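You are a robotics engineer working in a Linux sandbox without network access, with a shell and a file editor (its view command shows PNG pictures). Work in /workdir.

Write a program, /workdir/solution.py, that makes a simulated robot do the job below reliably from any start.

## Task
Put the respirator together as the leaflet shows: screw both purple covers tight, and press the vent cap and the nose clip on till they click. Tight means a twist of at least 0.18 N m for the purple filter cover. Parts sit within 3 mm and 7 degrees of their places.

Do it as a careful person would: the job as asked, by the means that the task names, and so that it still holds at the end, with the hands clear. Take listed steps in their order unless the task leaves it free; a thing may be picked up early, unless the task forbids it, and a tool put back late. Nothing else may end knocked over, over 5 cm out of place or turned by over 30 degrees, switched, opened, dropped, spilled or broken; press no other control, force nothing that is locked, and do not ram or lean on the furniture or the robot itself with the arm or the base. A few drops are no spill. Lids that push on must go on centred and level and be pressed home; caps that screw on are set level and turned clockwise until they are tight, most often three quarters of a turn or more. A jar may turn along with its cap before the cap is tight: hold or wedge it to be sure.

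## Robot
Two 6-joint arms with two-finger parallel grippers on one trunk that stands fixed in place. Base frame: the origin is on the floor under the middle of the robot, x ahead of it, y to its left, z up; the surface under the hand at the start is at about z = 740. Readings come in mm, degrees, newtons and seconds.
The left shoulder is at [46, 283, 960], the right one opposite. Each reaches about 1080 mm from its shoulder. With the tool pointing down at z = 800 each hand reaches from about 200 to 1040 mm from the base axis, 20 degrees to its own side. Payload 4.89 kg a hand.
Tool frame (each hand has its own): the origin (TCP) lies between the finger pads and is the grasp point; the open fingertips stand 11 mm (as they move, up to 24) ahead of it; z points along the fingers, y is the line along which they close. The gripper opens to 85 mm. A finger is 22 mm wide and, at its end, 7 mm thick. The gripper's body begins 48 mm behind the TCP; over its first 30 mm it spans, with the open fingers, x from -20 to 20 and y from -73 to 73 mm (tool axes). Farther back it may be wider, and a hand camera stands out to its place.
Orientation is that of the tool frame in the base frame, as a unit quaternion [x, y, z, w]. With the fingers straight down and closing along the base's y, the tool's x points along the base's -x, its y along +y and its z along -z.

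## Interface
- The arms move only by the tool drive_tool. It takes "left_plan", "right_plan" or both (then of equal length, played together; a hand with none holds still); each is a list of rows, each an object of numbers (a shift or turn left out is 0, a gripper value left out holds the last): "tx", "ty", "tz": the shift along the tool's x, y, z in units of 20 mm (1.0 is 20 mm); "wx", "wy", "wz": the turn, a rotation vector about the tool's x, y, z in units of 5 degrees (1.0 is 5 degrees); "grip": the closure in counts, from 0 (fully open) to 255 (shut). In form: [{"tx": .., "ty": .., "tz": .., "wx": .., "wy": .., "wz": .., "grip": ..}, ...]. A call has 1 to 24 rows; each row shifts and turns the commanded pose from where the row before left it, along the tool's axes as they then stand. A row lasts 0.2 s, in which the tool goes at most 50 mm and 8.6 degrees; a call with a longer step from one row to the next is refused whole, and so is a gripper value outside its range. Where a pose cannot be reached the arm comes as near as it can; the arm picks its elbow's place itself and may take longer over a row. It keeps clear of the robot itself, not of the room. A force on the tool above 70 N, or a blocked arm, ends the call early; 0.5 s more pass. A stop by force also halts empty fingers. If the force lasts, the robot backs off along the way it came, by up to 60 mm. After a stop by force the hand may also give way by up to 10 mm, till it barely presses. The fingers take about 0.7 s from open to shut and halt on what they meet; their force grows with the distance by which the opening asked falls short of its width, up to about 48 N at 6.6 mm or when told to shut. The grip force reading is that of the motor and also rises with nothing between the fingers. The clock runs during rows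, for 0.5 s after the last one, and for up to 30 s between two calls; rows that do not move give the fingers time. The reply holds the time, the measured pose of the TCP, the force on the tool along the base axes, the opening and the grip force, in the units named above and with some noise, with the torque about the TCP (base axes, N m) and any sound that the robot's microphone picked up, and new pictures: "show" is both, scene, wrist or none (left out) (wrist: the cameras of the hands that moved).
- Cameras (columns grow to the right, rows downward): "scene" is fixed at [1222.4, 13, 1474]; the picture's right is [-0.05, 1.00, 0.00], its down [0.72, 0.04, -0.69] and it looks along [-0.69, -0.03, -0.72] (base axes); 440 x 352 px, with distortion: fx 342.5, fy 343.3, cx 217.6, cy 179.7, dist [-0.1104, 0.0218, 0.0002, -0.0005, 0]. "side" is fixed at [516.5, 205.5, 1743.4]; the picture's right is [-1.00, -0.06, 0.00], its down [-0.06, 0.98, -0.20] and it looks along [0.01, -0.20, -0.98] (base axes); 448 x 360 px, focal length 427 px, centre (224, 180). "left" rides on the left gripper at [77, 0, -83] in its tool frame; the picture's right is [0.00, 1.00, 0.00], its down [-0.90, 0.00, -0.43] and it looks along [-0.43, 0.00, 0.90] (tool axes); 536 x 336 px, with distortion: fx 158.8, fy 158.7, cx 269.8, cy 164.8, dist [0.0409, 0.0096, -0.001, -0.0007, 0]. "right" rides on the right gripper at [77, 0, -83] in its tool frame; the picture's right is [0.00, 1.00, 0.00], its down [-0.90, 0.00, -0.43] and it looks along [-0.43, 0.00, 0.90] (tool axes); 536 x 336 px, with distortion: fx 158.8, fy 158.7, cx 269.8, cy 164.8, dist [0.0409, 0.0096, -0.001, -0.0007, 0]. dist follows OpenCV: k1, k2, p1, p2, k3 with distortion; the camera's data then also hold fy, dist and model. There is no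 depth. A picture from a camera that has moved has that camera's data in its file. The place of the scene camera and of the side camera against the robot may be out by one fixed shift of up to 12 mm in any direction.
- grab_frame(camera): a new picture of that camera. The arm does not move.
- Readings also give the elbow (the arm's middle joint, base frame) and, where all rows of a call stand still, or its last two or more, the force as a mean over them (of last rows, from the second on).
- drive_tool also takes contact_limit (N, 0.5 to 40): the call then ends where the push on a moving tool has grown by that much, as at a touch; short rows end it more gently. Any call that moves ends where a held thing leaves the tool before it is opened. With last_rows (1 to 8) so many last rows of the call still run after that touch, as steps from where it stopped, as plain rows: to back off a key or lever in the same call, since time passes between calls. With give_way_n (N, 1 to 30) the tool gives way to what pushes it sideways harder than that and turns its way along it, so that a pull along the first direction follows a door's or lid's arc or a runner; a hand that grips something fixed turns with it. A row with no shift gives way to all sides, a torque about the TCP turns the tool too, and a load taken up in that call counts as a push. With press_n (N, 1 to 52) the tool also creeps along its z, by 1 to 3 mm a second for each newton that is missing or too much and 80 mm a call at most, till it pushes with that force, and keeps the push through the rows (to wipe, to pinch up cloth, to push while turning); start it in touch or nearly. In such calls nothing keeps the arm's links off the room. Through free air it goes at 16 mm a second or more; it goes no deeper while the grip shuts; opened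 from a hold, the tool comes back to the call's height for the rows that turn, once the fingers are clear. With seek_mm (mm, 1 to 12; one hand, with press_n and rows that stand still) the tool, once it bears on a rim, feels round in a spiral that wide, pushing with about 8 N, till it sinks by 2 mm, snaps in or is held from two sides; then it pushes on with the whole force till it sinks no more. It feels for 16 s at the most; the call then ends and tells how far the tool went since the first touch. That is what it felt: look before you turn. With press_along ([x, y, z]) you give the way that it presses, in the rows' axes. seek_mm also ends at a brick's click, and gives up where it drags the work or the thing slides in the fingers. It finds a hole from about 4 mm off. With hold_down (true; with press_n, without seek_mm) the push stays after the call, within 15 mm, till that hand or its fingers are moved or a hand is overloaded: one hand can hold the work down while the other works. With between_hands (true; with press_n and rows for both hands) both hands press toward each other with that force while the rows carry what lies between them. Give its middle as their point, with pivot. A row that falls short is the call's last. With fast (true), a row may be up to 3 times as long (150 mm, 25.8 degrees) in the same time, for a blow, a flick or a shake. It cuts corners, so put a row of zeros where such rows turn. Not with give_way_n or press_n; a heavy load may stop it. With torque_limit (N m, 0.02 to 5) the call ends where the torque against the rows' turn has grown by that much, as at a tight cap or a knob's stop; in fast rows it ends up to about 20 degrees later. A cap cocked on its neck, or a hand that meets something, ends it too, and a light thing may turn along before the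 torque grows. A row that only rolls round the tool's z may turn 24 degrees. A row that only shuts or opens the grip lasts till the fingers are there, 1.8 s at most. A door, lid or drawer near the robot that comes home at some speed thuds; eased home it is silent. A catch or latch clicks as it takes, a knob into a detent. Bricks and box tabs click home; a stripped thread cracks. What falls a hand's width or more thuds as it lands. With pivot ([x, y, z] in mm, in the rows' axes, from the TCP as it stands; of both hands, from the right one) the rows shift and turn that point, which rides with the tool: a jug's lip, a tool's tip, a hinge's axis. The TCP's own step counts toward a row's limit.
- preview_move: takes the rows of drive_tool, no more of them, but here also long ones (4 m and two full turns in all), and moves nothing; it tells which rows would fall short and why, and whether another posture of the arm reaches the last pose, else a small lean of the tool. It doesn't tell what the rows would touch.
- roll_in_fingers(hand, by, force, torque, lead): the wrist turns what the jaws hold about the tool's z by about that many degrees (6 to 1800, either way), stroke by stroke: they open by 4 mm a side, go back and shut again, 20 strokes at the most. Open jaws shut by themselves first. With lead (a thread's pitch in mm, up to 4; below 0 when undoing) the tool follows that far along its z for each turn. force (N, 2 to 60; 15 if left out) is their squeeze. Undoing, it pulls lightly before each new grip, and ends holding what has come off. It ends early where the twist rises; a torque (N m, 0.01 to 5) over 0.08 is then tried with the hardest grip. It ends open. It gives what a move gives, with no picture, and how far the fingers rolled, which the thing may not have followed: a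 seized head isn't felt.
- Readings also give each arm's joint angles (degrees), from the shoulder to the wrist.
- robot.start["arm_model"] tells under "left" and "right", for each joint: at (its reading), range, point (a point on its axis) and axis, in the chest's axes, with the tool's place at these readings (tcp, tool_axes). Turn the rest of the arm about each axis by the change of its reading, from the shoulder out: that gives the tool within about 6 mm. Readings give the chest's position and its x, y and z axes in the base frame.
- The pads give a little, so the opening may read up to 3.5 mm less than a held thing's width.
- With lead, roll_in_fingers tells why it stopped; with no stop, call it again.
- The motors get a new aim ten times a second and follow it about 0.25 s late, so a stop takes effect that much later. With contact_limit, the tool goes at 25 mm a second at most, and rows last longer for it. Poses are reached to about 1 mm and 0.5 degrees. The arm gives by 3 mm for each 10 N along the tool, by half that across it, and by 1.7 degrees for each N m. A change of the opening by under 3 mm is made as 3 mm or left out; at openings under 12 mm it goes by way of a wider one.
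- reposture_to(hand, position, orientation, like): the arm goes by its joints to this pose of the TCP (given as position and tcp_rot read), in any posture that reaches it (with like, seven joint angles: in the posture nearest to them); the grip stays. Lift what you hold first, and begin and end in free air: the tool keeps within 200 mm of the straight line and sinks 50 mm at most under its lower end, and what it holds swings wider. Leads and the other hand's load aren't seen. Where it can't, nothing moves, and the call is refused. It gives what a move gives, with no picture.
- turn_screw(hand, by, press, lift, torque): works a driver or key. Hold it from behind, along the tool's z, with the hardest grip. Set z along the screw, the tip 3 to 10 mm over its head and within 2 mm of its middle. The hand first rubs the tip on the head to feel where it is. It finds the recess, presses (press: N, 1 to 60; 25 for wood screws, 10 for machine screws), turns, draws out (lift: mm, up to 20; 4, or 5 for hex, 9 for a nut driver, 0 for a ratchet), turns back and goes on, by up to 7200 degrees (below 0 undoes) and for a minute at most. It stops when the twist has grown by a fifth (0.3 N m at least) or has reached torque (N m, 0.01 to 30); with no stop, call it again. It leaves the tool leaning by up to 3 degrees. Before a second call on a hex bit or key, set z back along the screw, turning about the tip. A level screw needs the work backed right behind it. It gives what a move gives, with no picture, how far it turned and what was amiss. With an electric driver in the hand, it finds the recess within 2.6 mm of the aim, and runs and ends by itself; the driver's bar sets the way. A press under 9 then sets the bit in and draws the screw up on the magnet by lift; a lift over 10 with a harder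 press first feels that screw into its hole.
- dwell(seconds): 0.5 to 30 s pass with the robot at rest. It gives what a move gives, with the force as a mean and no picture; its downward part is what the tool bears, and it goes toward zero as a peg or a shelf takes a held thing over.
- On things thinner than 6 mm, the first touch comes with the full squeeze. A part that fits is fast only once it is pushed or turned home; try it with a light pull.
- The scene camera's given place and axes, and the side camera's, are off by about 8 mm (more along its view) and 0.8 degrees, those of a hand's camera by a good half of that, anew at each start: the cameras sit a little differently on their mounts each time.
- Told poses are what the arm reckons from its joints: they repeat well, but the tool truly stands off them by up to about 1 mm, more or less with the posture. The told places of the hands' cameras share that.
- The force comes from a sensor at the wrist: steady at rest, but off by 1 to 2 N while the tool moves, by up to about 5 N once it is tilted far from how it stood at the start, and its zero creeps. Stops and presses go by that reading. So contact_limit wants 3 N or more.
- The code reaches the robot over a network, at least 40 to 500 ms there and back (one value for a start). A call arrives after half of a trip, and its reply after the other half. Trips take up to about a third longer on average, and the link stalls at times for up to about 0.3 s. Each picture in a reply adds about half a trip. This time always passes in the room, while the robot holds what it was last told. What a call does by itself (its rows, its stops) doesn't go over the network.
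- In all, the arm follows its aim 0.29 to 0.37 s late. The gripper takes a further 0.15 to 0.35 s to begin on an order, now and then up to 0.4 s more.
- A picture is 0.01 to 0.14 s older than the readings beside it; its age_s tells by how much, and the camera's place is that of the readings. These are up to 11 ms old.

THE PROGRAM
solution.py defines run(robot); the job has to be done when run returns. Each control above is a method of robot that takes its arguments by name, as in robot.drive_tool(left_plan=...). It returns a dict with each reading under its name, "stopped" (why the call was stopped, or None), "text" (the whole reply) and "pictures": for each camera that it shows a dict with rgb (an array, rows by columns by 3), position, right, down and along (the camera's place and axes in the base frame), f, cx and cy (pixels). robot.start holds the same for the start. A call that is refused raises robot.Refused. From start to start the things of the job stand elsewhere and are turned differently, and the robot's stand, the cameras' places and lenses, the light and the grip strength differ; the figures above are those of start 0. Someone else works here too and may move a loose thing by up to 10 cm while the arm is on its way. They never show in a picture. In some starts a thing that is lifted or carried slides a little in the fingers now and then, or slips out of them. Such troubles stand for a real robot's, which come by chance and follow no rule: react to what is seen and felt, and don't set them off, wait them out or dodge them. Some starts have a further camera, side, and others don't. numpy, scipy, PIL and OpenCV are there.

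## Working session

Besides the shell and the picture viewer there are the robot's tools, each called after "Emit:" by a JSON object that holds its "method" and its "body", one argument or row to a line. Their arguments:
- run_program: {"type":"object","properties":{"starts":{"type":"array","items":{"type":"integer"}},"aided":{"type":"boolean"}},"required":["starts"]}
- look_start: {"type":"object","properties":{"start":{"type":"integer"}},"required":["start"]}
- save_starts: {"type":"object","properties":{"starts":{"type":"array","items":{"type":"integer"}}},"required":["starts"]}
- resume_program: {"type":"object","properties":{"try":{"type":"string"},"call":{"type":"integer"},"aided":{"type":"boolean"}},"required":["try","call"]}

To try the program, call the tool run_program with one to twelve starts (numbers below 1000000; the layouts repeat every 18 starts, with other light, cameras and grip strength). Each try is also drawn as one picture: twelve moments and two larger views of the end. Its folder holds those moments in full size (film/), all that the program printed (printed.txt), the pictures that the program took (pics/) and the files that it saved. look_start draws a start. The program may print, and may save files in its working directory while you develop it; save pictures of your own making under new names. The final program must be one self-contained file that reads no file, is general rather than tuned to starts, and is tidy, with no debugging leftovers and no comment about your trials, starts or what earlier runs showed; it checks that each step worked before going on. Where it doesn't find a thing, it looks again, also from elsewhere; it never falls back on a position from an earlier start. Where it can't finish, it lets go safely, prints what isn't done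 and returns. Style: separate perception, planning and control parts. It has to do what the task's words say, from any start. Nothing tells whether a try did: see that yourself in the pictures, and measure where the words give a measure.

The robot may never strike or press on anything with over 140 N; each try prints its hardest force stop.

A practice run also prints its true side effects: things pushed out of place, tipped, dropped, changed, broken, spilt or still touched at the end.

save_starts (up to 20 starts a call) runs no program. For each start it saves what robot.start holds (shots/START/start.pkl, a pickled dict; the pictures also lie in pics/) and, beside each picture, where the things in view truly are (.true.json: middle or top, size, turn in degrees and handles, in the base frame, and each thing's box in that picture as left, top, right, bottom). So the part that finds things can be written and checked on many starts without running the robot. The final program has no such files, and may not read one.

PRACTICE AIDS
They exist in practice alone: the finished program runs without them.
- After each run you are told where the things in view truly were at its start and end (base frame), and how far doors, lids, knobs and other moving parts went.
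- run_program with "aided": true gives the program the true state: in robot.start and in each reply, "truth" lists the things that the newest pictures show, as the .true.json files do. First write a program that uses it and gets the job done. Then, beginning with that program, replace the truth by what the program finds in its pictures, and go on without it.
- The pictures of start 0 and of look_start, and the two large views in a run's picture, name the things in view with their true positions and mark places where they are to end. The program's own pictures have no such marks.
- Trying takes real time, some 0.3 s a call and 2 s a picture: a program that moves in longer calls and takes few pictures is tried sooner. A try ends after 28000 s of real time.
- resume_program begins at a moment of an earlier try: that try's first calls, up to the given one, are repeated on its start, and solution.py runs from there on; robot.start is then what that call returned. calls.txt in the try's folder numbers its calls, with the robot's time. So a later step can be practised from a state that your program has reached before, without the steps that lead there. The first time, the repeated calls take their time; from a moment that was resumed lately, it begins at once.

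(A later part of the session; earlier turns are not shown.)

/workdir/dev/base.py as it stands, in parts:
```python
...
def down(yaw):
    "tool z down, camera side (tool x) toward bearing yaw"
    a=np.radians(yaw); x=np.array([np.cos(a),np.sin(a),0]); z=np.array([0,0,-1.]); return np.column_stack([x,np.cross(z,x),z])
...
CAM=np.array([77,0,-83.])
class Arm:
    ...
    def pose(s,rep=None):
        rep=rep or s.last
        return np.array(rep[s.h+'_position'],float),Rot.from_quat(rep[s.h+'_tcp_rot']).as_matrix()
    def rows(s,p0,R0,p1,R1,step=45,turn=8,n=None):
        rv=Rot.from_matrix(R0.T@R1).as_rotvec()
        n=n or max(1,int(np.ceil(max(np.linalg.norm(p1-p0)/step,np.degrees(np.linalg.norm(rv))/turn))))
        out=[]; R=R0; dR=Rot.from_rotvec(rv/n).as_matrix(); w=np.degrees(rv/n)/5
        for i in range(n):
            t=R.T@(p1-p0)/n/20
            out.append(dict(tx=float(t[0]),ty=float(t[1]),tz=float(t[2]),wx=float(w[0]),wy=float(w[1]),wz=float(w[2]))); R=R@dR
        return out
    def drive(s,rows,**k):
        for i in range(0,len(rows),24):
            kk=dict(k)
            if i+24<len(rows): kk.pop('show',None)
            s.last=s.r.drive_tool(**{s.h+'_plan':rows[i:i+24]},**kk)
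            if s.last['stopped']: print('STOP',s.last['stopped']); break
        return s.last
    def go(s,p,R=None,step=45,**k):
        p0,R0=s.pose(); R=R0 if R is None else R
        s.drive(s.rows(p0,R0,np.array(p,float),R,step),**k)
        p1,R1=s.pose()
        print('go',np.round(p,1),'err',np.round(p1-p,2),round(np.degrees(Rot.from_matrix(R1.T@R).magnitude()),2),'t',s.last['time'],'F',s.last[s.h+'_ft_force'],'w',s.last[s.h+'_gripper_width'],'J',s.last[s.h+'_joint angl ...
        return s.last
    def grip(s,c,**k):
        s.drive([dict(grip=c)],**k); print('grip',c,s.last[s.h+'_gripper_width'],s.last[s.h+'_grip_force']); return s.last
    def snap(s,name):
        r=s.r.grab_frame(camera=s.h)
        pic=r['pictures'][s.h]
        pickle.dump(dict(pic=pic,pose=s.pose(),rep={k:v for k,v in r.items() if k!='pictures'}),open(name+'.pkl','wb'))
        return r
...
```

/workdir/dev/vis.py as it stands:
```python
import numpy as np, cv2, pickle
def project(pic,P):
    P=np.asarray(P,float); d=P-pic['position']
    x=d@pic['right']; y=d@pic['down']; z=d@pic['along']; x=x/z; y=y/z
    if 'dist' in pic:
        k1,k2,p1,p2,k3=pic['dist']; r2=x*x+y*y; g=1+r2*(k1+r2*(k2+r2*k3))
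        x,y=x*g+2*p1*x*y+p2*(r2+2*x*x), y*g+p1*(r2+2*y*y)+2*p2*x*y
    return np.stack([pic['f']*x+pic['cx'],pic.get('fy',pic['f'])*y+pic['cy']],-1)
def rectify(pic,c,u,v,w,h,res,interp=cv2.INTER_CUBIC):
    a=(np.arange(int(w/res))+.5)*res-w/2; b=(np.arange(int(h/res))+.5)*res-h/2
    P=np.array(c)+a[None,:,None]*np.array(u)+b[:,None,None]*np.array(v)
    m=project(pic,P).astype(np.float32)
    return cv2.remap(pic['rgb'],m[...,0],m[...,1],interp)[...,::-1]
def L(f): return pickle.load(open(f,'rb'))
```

View /workdir/view/a.png

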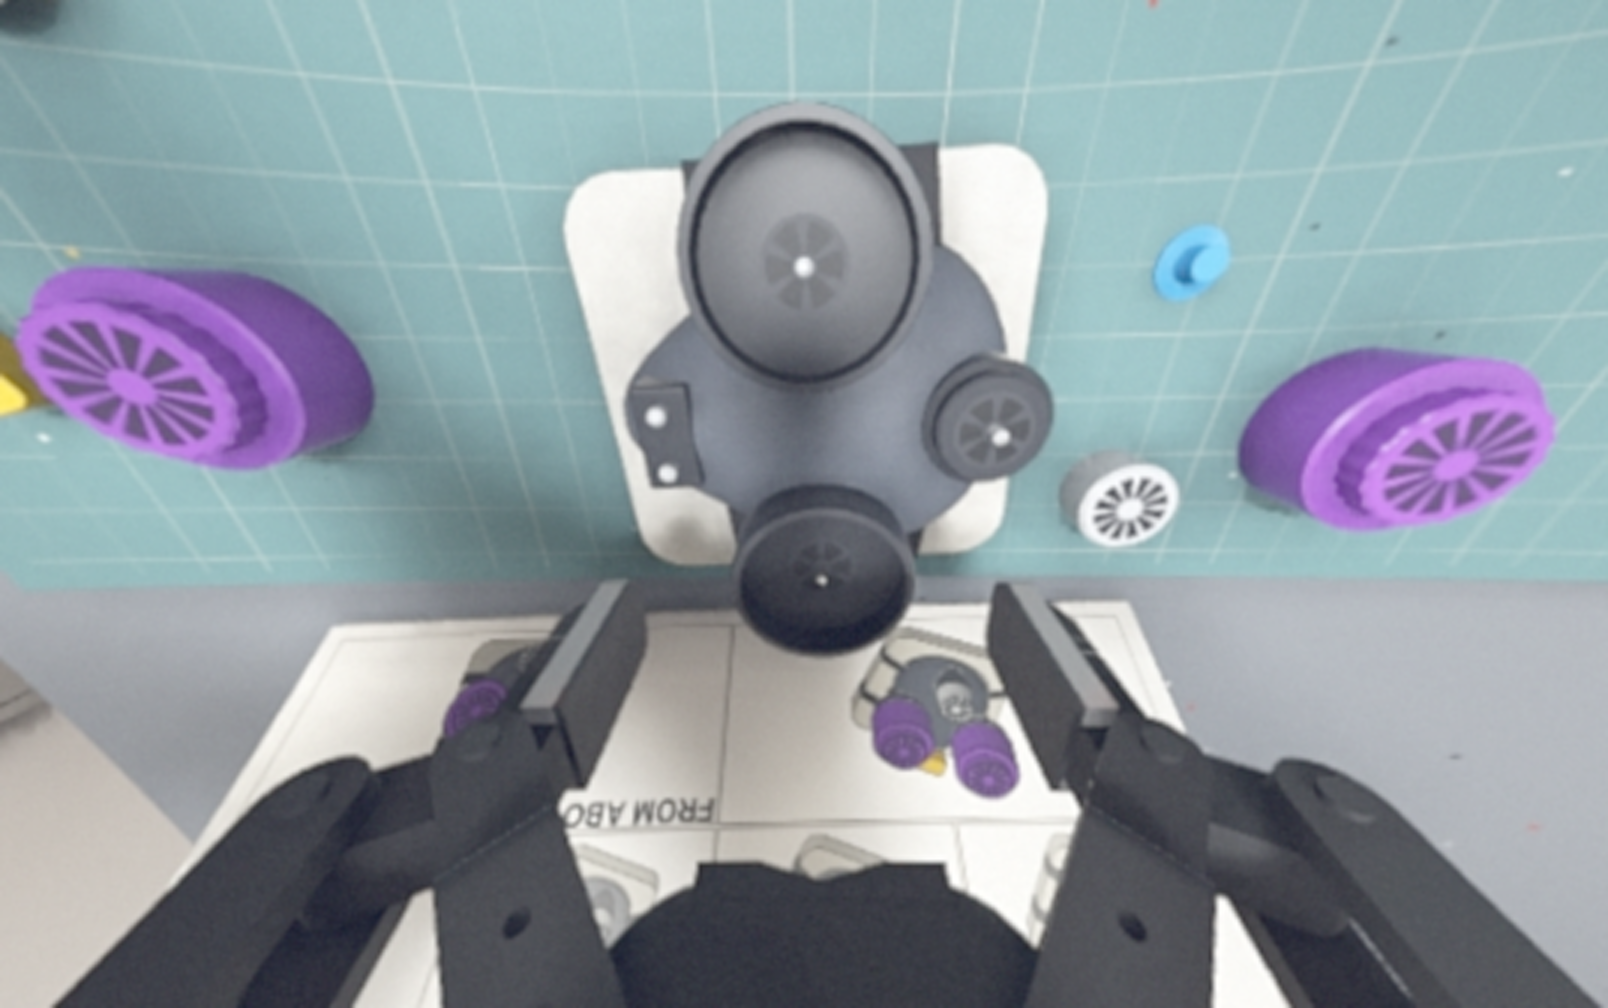

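View /workdir/view/c.png

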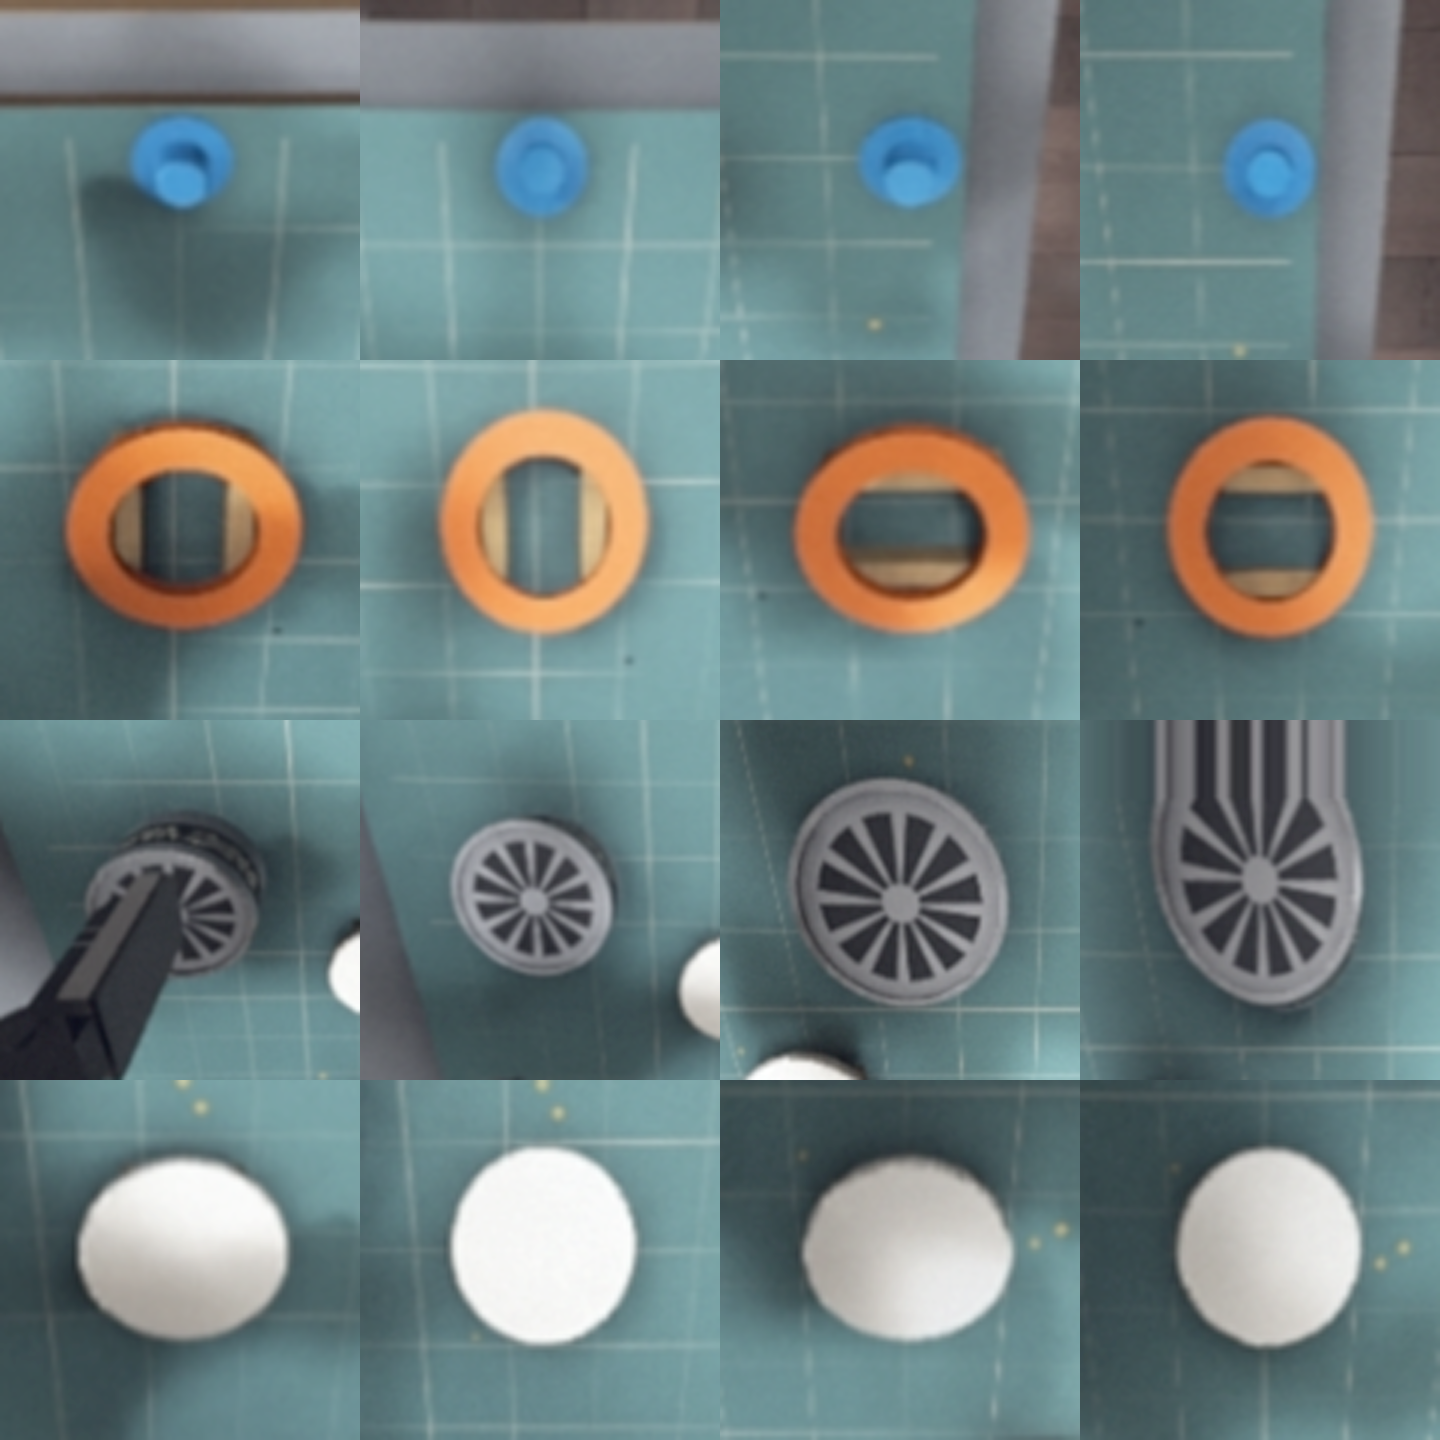

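View /workdir/view/d.png

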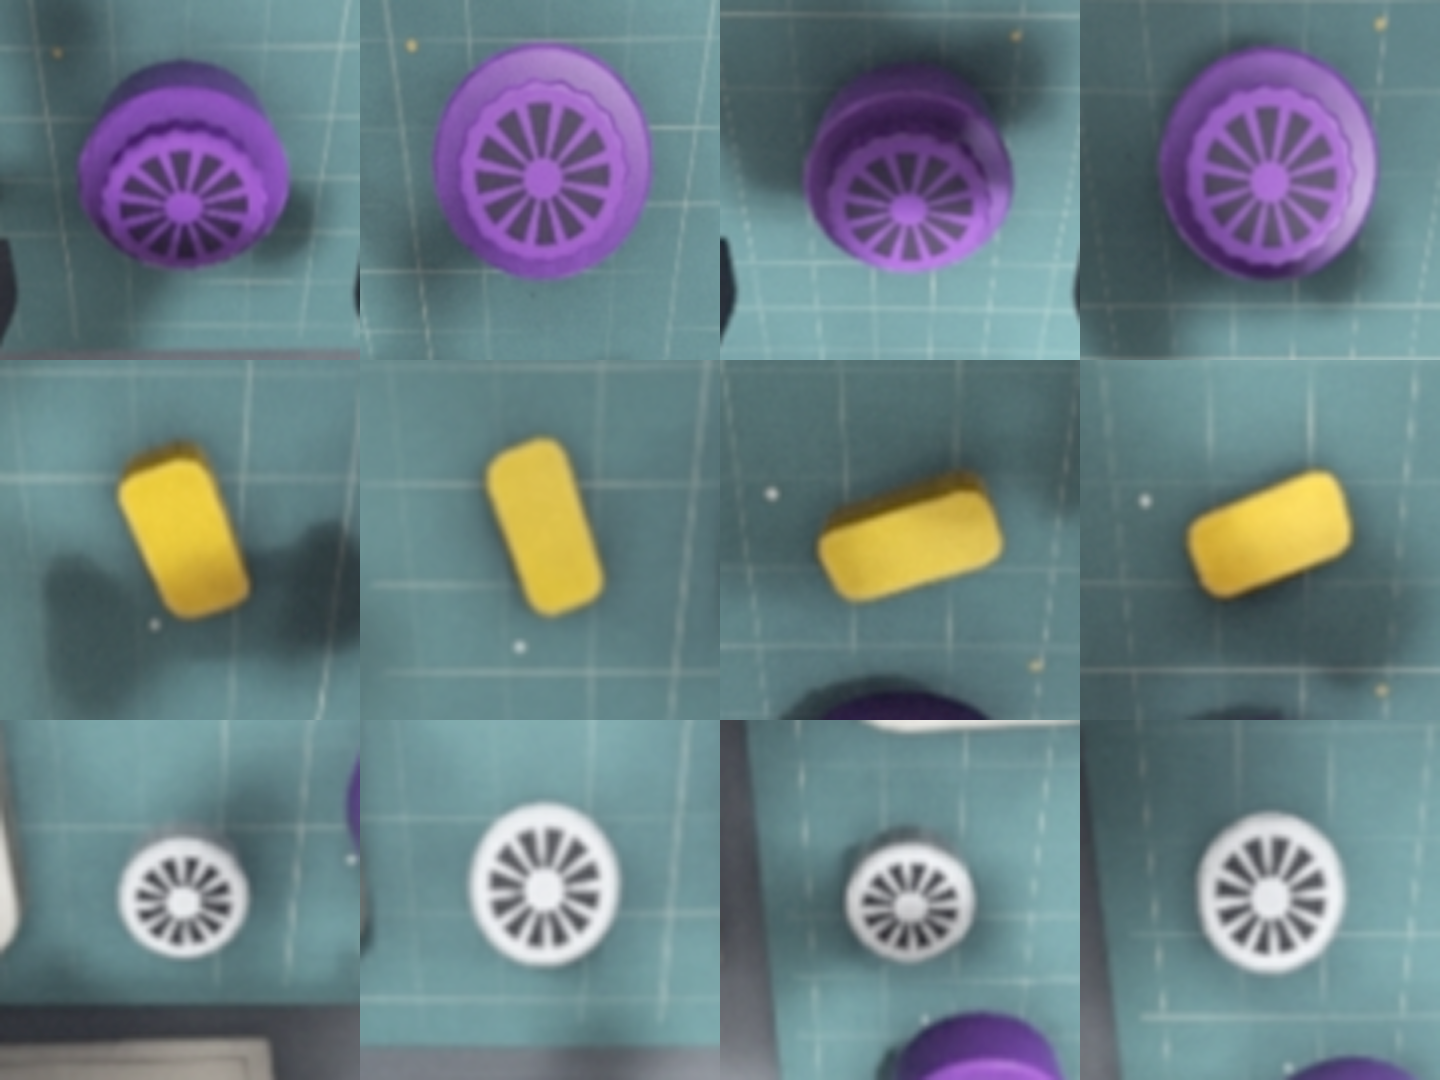

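```bash
cd /workdir; cat > t.py <<'E'
import sys; sys.path.insert(0,'dev')
from vis import *
from scipy.spatial.transform import Rotation as Rot
from scipy.optimize import least_squares
D='runs/004_start0'
V=[L(f'{D}/m_{i:02d}.pkl') for i in range(18)]
for v in V[:4]:
    p,R=v['pose']; c=v['pic']; print(R.T@(c['position']-p), R.T@c['along'], R.T@c['right'],c['age_s'])
def ray(pic,uv):
    K=np.array([[pic['f'],0,pic['cx']],[0,pic['fy'],pic['cy']],[0,0,1]])
    n=cv2.undistortPoints(np.array(uv,float).reshape(-1,1,2),K,pic['dist']).reshape(-1,2)
    return n[:,:1]*pic['right']+n[:,1:]*pic['down']+pic['along']
pic=V[2]['pic']
uv=np.array([[804,266],[821,580],[1001,437],[655,416],[667,473]])/3-1/3
d=ray(pic,uv); P=pic['position']+d*((818-pic['position'][2])/d[:,2:])
print(P)
def blob(g,u,w=7):
    x,y=int(round(u[0])),int(round(u[1]))
    if x<w+5 or y<w+5 or x>g.shape[1]-w-6 or y>g.shape[0]-w-6: return None
    dog=cv2.GaussianBlur(g,(0,0),1.2)-cv2.GaussianBlur(g,(0,0),3)
    s=dog[y-w:y+w+1,x-w:x+w+1]; j,i=np.unravel_index(s.argmax(),s.shape); x+=i-w; y+=j-w
    if dog[y,x]<8: return None
    t=g[y-5:y+6,x-5:x+6]; bg=np.median(np.r_[t[0],t[-1],t[:,0],t[:,-1]]); 
    if bg>0.6*g[y,x]: return None
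    t=np.clip(t-bg-0.25*(g[y,x]-bg),0,None); yy,xx=np.mgrid[-5:6,-5:6]; t=t*(xx**2+yy**2<=20)
    return np.array([x+(t*xx).sum()/t.sum(),y+(t*yy).sum()/t.sum()])
def fix(pic,x):
    C=np.column_stack([pic['right'],pic['down'],pic['along']]); q=dict(pic)
    q['position']=pic['position']+C@x[:3]; C=C@Rot.from_rotvec(x[3:6]).as_matrix(); q['right'],q['down'],q['along']=C.T
    if len(x)>6: q['f']=pic['f']*(1+x[6]); q['fy']=pic['fy']*(1+x[6])
    return q
x=np.zeros(6)
for it in range(4):
    obs=[]
    for i,v in enumerate(V):
        g=v['pic']['rgb'].astype(np.float32).mean(2); u=project(fix(v['pic'],x),P)
        for k in range(5):
            b=blob(g,u[k],8 if it<2 else 3)
            if b is not None: obs.append((i,k,b))
    def res(z):
        Q=z[6:].reshape(5,3); F=[fix(v['pic'],z[:6]) for v in V]
        return np.r_[np.concatenate([project(F[i],Q[k])-b for i,k,b in obs]),z[:3]/5*0.15,z[3:6]/0.01*.15]
    s=least_squares(res,np.r_[x,P.ravel()],loss='soft_l1',f_scale=0.3); x=s.x[:6]; P=s.x[6:].reshape(5,3)
    print(len(obs),x[:3],np.degrees(x[3:]),np.median(abs(s.fun)),np.std(s.fun))
print(P); cov=np.linalg.inv(s.jac.T@s.jac)*0.15**2; print(np.sqrt(np.diag(cov)).round(3))
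a=np.radians(138); Rm=np.array([[np.cos(a),np.sin(a),0],[-np.sin(a),np.cos(a),0],[0,0,1]])
print((P-[643,-133,749])@Rm.T)
r=s.fun[:-6].reshape(-1,2)
for i in range(18): print(i,[(k,r[j].round(2).tolist()) for j,(ii,k,b) in enumerate(obs) if ii==i])
pickle.dump((x,P),open('dev/cal0.pkl','wb'))
E
python3 t.py
```

```text
[ 78.06568807  -0.54403431 -82.14403431] [-0.43080948  0.00144019  0.90244019] [-9.66036068e-05  1.00000180e+00 -1.69819660e-03] 0.079
[ 77.4008452   -0.34519915 -83.4       ] [-0.42940454  0.0018412   0.9031    ] [-1.999998e-09  1.000002e+00 -2.100000e-03] 0.076
[ 77.40376288  -0.77038245 -82.82731435] [-4.28950767e-01 -7.59330154e-05  9.03326947e-01] [-1.39596195e-04  1.00001081e+00  4.10969047e-05] 0.077
[ 76.77772567  -0.55899567 -82.54306976] [-4.28370986e-01 -7.03996322e-04  9.03519747e-01] [-1.48663068e-03  9.99991310e-01 -9.21866723e-06] 0.074
[[ 608.15330187 -100.05696229  818.        ]
 [ 678.84193024 -163.8617442   818.        ]
 [ 680.26968502  -91.54796305  818.        ]
 [ 604.90003513 -157.32378794  818.        ]
 [ 618.0486405  -169.01617139  818.        ]]
86 [-1.19038925 -1.75273816  3.8181934 ] [-0.5076717   0.03604194 -0.38812747] 0.18209512254431814 0.2851712200537159
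87 [-1.33348095 -1.88307076  3.83737516] [-0.52922185  0.11053014 -0.49728552] 0.18074226359181722 0.8222130959903177
89 [-1.17586042 -2.04009203  4.49479822] [-0.50248547  0.02368846 -0.37653431] 0.18082942213138153 0.2911639396457214
89 [-1.1760222  -2.04140809  4.49759405] [-0.50248105  0.02376512 -0.37663529] 0.18083479308690187 0.29116342159907915
[[ 608.01384724 -102.08425604  819.77124182]
 [ 676.33755408 -162.34780265  818.85788123]
 [ 676.24675692  -93.5329682   820.41881861]
 [ 605.164216   -160.36969429  811.52578269]
 [ 618.7454539  -172.32920673  811.496775  ]]
[5.210e-01 1.505e+00 3.179e+00 1.000e-03 4.000e-03 6.000e-03 2.400e-01
 2.630e-01 3.532e+00 2.340e-01 2.570e-01 3.542e+00 2.970e-01 2.660e-01
 3.527e+00 2.210e-01 2.750e-01 3.529e+00 2.920e-01 1.970e-01 3.543e+00]
[[ 46.68644889   0.43543046  70.77124182]
 [-44.41214379  -0.4975101   69.85788123]
 [  1.70144355 -51.57614308  71.41881861]
 [  9.80356696  45.65672778  62.52578269]
 [ -8.29173552  45.45675561  62.496775  ]]
0 [(0, [0.05, -0.22]), (1, [0.25, -0.4]), (2, [0.28, 0.52]), (3, [0.21, 0.64]), (4, [0.83, -0.23])]
1 [(0, [-0.14, -0.14]), (1, [-0.06, 0.09]), (2, [-0.35, 0.02]), (3, [-0.07, 0.01]), (4, [0.04, -0.51])]
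2 [(0, [0.08, 0.2]), (1, [0.15, -0.33]), (2, [0.13, 0.4]), (3, [-0.13, 0.16]), (4, [-0.0, 0.31])]
3 [(0, [-0.13, 0.18]), (1, [-0.02, -0.15]), (2, [0.04, 0.1]), (3, [0.04, 0.02]), (4, [0.2, 0.06])]
4 [(0, [-0.02, 0.14]), (1, [-0.15, 0.31]), (2, [0.32, -0.03]), (3, [-0.15, 0.2]), (4, [0.32, 0.78])]
5 [(0, [0.3, -0.1]), (1, [-0.0, -0.27]), (2, [-0.09, -0.21]), (3, [0.2, 0.07]), (4, [0.08, -0.07])]
6 [(0, [-0.37, -0.12]), (1, [-0.22, 0.84]), (2, [-0.11, 0.02]), (3, [-0.03, 0.02]), (4, [-0.31, -0.29])]
7 [(0, [0.11, -0.09]), (1, [0.29, -0.21]), (2, [0.1, 0.1]), (3, [-0.46, -0.38]), (4, [-0.83, 0.21])]
8 [(0, [-0.08, -0.3]), (1, [0.08, 0.15]), (2, [-0.24, -0.2]), (3, [-0.14, -0.68]), (4, [-0.17, -0.21])]
9 [(0, [-0.24, 0.04]), (1, [-0.21, 0.25]), (2, [-0.17, 0.18]), (3, [0.04, -0.15]), (4, [-0.02, -0.01])]
10 [(0, [0.26, 0.18]), (1, [0.37, 0.42]), (2, [0.08, -0.03]), (3, [-0.1, 0.0]), (4, [-0.5, -0.15])]
11 [(0, [-0.06, 0.08]), (1, [-0.23, 0.51]), (2, [0.55, -0.04]), (3, [0.17, -0.08]), (4, [-0.1, 0.41])]
12 [(0, [0.46, 0.15]), (1, [0.29, -0.26]), (2, [0.42, -0.55]), (3, [-0.22, -0.01]), (4, [-0.12, 0.32])]
13 [(1, [-0.19, 0.22]), (2, [0.36, 0.5]), (3, [0.02, -0.03]), (4, [0.07, -0.36])]
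14 [(0, [-0.1, -0.5]), (1, [0.21, -0.25]), (2, [-0.33, 0.07]), (3, [-0.43, 0.34]), (4, [0.35, -0.05])]
15 [(0, [0.11, -0.25]), (1, [0.34, -0.3]), (2, [-0.12, -0.51]), (3, [0.29, -0.26]), (4, [-0.12, 0.36])]
16 [(0, [0.03, 0.02]), (1, [0.95, 0.06]), (2, [-0.23, -0.39]), (3, [-0.23, -0.82]), (4, [-0.18, -0.24])]
17 [(0, [-0.25, 0.3]), (1, [-0.58, 0.44]), (2, [0.42, -0.0]), (3, [0.09, 0.06]), (4, [-0.1, 0.5])]
```

```bash
cd /workdir; cat > dev/e3.py <<'E'
def tilted(yaw,tilt):
    "camera toward bearing yaw and underneath"
    R=down(yaw); return R@Rot.from_rotvec([0,-np.radians(tilt),0]).as_matrix()
def run(robot):
    A=Arm(robot,'right'); L=Arm(robot,'left')
    m=np.array([643,-133,820.])
    L.go([500,550,1150])
    A.go([560,-60,960],down(135))
    print(A.last['text'])
    for i in range(5):
        A.last=robot.dwell(seconds=0.5); print(A.last['time'],A.last['right_position'],A.last['right_tcp_rot'],A.last['right_ft_force'],A.last['right_moment'])
    for i in range(3):
        A.drive([{}]); print('zero',A.last['time'],A.last['right_position'],A.last['right_tcp_rot'])
    for i in range(6):
        A.drive([{'tx':0.01}]); print('tx .2',A.last['time'],A.last['right_position'],A.last['right_tcp_rot'])
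    for i in range(4):
        A.drive([{'tx':2*(-1)**i}]); print('tx 40',A.last['time'],A.last['right_position'],A.last['right_tcp_rot'])
        A.last=robot.dwell(seconds=0.5); print('   ',A.last['time'],A.last['right_position'],A.last['right_tcp_rot'])
    def still(n): A.last=robot.dwell(seconds=0.5); A.snap(n)
    for k,(yaw,tilt,zc,d) in enumerate([(135,30,900,110),(135,45,865,115),(135,60,835,115),(170,60,835,125),(170,45,865,125),(100,45,865,125),(100,60,835,125)]):
        R=tilted(yaw,tilt); h=down(yaw)[:,0]; c=np.r_[m[:2],zc]+h*d
        print(R[:,2]); A.go(c-R@CAM,R); still(f'side_{k}')
    A.go(A.pose()[0]+[0,0,60])
    for name,c,top in [('valve',[504,35,754],760),('ring',[437,-112,759],762),('ring2',[649,100,759],762)]:
        for k,(yaw,tilt,zc,d) in enumerate([(135,45,800,100),(135,60,775,100)]):
            R=tilted(yaw,tilt); h=down(yaw)[:,0]; q=np.r_[c[:2],zc]+h*d
            if k==0: A.go(q-R@CAM+[0,0,70],R)
            A.go(q-R@CAM,R,contact_limit=10); still(f'{name}_s{k}')
        A.go(A.pose()[0]+[0,0,90])
    A.go([560,-10,850],down(135))
    for g in [0,40,80,120,160,200,220,240,255]:
        A.grip(g); A.go([560,-10,785]); still(f'fing_{g}')
        p,R=A.pose(); A.drive(A.rows(p,R,p-[0,0,30],R,n=24),contact_limit=4); print('touch',g,A.last['right_position'],A.last['right_ft_force'],A.last['right_gripper_width'])
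        if g==0: print(A.last['text'])
        A.last=robot.dwell(seconds=0.5); print('   rest',A.last['right_position'],A.last['right_ft_force'])
        A.go([560,-10,785])
E
cat dev/base.py dev/e3.py > solution.py
```

```text
(no output)
```

Emit:
{"method": "run_program", "body": {
  "starts": [0],
  "aided": true
}}

```text
start 0: the program ran to its end; ended at 188 s after 134 calls; force stops 0; side effects: none; picture: runs/005_start0/film.png
truly, at the start (base frame, mm): respirator mask middle [643.0, -133.0, 789.0], turned 138.0 degrees; blue valve disc middle [897.0, 109.0, 754.0], turned 109.0 degrees; blue valve disc middle [504.0, 35.0, 754.0], turned 28.0 degrees; blue valve disc middle [712.0, -4.0, 754.0], turned -107.0 degrees; orange sealing ring middle [649.0, 100.0, 759.0], turned -135.0 degrees; grey filter cartridge middle [806.0, 201.0, 762.0], turned -36.0 degrees; white filter disc middle [745.0, 139.0, 759.0], turned -135.0 degrees; orange sealing ring middle [437.0, -112.0, 759.0], turned -135.0 degrees; grey filter cartridge middle [340.0, -170.0, 762.0], turned 132.0 degrees; white filter disc middle [398.0, -207.0, 759.0], turned -135.0 degrees; purple filter cover middle [813.0, 6.0, 769.0], turned 67.0 degrees; purple filter cover middle [489.0, -278.0, 769.0], turned -147.0 degrees; silver vent cap middle [773.0, -73.0, 759.0], turned 140.0 degrees; yellow nose clip middle [426.0, -339.0, 755.0], turned 155.0 degrees; leaflet middle [770.0, -317.0, 873.0], turned -133.0 degrees; teal project board middle [610.0, -73.0, 748.0], turned -135.0 degrees
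truly, at the end (base frame, mm): respirator mask middle [643.0, -133.0, 789.0], turned 138.0 degrees; blue valve disc middle [897.0, 109.0, 754.0], turned 109.0 degrees; blue valve disc middle [504.0, 35.0, 754.0], turned 28.0 degrees; blue valve disc middle [712.0, -4.0, 754.0], turned -107.0 degrees; orange sealing ring middle [649.0, 100.0, 759.0], turned -135.0 degrees; grey filter cartridge middle [806.0, 201.0, 762.0], turned -36.0 degrees; white filter disc middle [745.0, 139.0, 759.0], turned -135.0 degrees; orange sealing ring middle [437.0, -112.0, 759.0], turned -135.0 degrees; grey filter cartridge middle [340.0, -170.0, 762.0], turned 132.0 degrees; white filter disc middle [398.0, -207.0, 759.0], turned -135.0 degrees; purple filter cover middle [813.0, 6.0, 769.0], turned 67.0 degrees; purple filter cover middle [489.0, -278.0, 769.0], turned -147.0 degrees; silver vent cap middle [773.0, -73.0, 759.0], turned 140.0 degrees; yellow nose clip middle [426.0, -339.0, 755.0], turned 155.0 degrees; teal project board middle [610.0, -73.0, 748.0], turned -135.0 degrees; leaflet middle [770.0, -317.0, 873.0], turned -133.0 degrees
STOP stopped in row 14 (right hand): the force on the tool changed by as much as was asked; the commanded pose now lies on the row's line, as far along as the tool got
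touch 160 [560.4, -10.3, 772.1] [-0.4, -0.2, 1.7] 32.4
   rest [560.4, -10.3, 772.1] [-0.3, 0.1, 0.8]
go [560 -10 785] err [0.  0.6 0.2] 0.0 t 147.9 F [-0.3, 0.0, -0.3] w 32.4 J [27.4, 36.5, 0.0, 97.9, 134.4, 90.0, 72.3]
grip 200 18.4 0.0
go [560 -10 785] err [-0.1 -0.4 -0.5] 0.0 t 150.6 F [-0.5, 0.4, -0.3] w 18.4 J [27.4, 36.5, 0.0, 98.0, 134.5, 90.0, 72.2]
STOP stopped in row 12 (right hand): the force on the tool changed by as much as was asked; the commanded pose now lies on the row's line, as far along as the tool got
touch 200 [559.8, -10.3, 773.0] [-0.4, 0.2, 1.0] 18.4
   rest [559.7, -10.3, 773.0] [-0.7, 0.2, 0.7]
go [560 -10 785] err [ 0.4 -0.4  0.1] 0.0 t 157.7 F [-0.7, 0.2, -0.3] w 18.4 J [27.3, 36.5, 0.0, 97.9, 134.4, 90.0, 72.2]
grip 220 11.2 0.0
go [560 -10 785] err [ 0.1 -0.3 -0.2] 0.0 t 160.5 F [-0.8, 0.3, -0.4] w 11.2 J [27.4, 36.5, 0.0, 97.9, 134.5, 90.0, 72.2]
STOP stopped in row 12 (right hand): the force on the tool changed by as much as was asked; the commanded pose now lies on the row's line, as far along as the tool got
touch 220 [560.2, -10.0, 773.1] [-1.0, 0.7, 0.8] 11.2
   rest [560.2, -10.0, 773.1] [-1.0, 0.3, 0.3]
go [560 -10 785] err [-0.1 -0.1  0. ] 0.0 t 167.7 F [-0.9, 0.2, -0.2] w 11.2 J [27.4, 36.5, 0.0, 98.0, 134.5, 90.0, 72.2]
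grip 240 4.3 0.1
go [560 -10 785] err [-0.1 -0.1  0.1] 0.0 t 170.2 F [-0.8, 0.2, -0.2] w 4.3 J [27.4, 36.5, 0.0, 98.0, 134.5, 90.0, 72.2]
STOP stopped in row 12 (right hand): the force on the tool changed by as much as was asked; the commanded pose now lies on the row's line, as far along as the tool got
touch 240 [559.7, -10.1, 772.6] [-1.3, 0.2, 2.1] 4.3
   rest [559.8, -10.1, 772.6] [-0.6, 0.6, 0.5]
go [560 -10 785] err [-0.3 -0.3  0.4] 0.0 t 177.4 F [-0.4, 0.4, -0.4] w 4.3 J [27.4, 36.5, 0.0, 98.0, 134.5, 90.0, 72.2]
grip 255 0.0 39.0
go [560 -10 785] err [0.6 1.1 0.2] 0.0 t 180.1 F [-0.2, 0.3, 0.2] w 0.0 J [27.4, 36.6, 0.0, 97.7, 134.3, 90.0, 72.3]
STOP stopped in row 14 (right hand): the force on the tool changed by as much as was asked; the commanded pose now lies on the row's line, as far along as the tool got
touch 255 [560.6, -9.1, 772.8] [-0.6, 0.4, 1.2] 0.0
   rest [560.6, -9.1, 772.8] [-0.6, 0.1, 0.6]
go [560 -10 785] err [-0.1  0.  -0.1] 0.0 t 187.7 F [-1.0, 0.1, -0.2] w 0.0 J [27.4, 36.5, 0.0, 98.0, 134.5, 90.0, 72.2]
```

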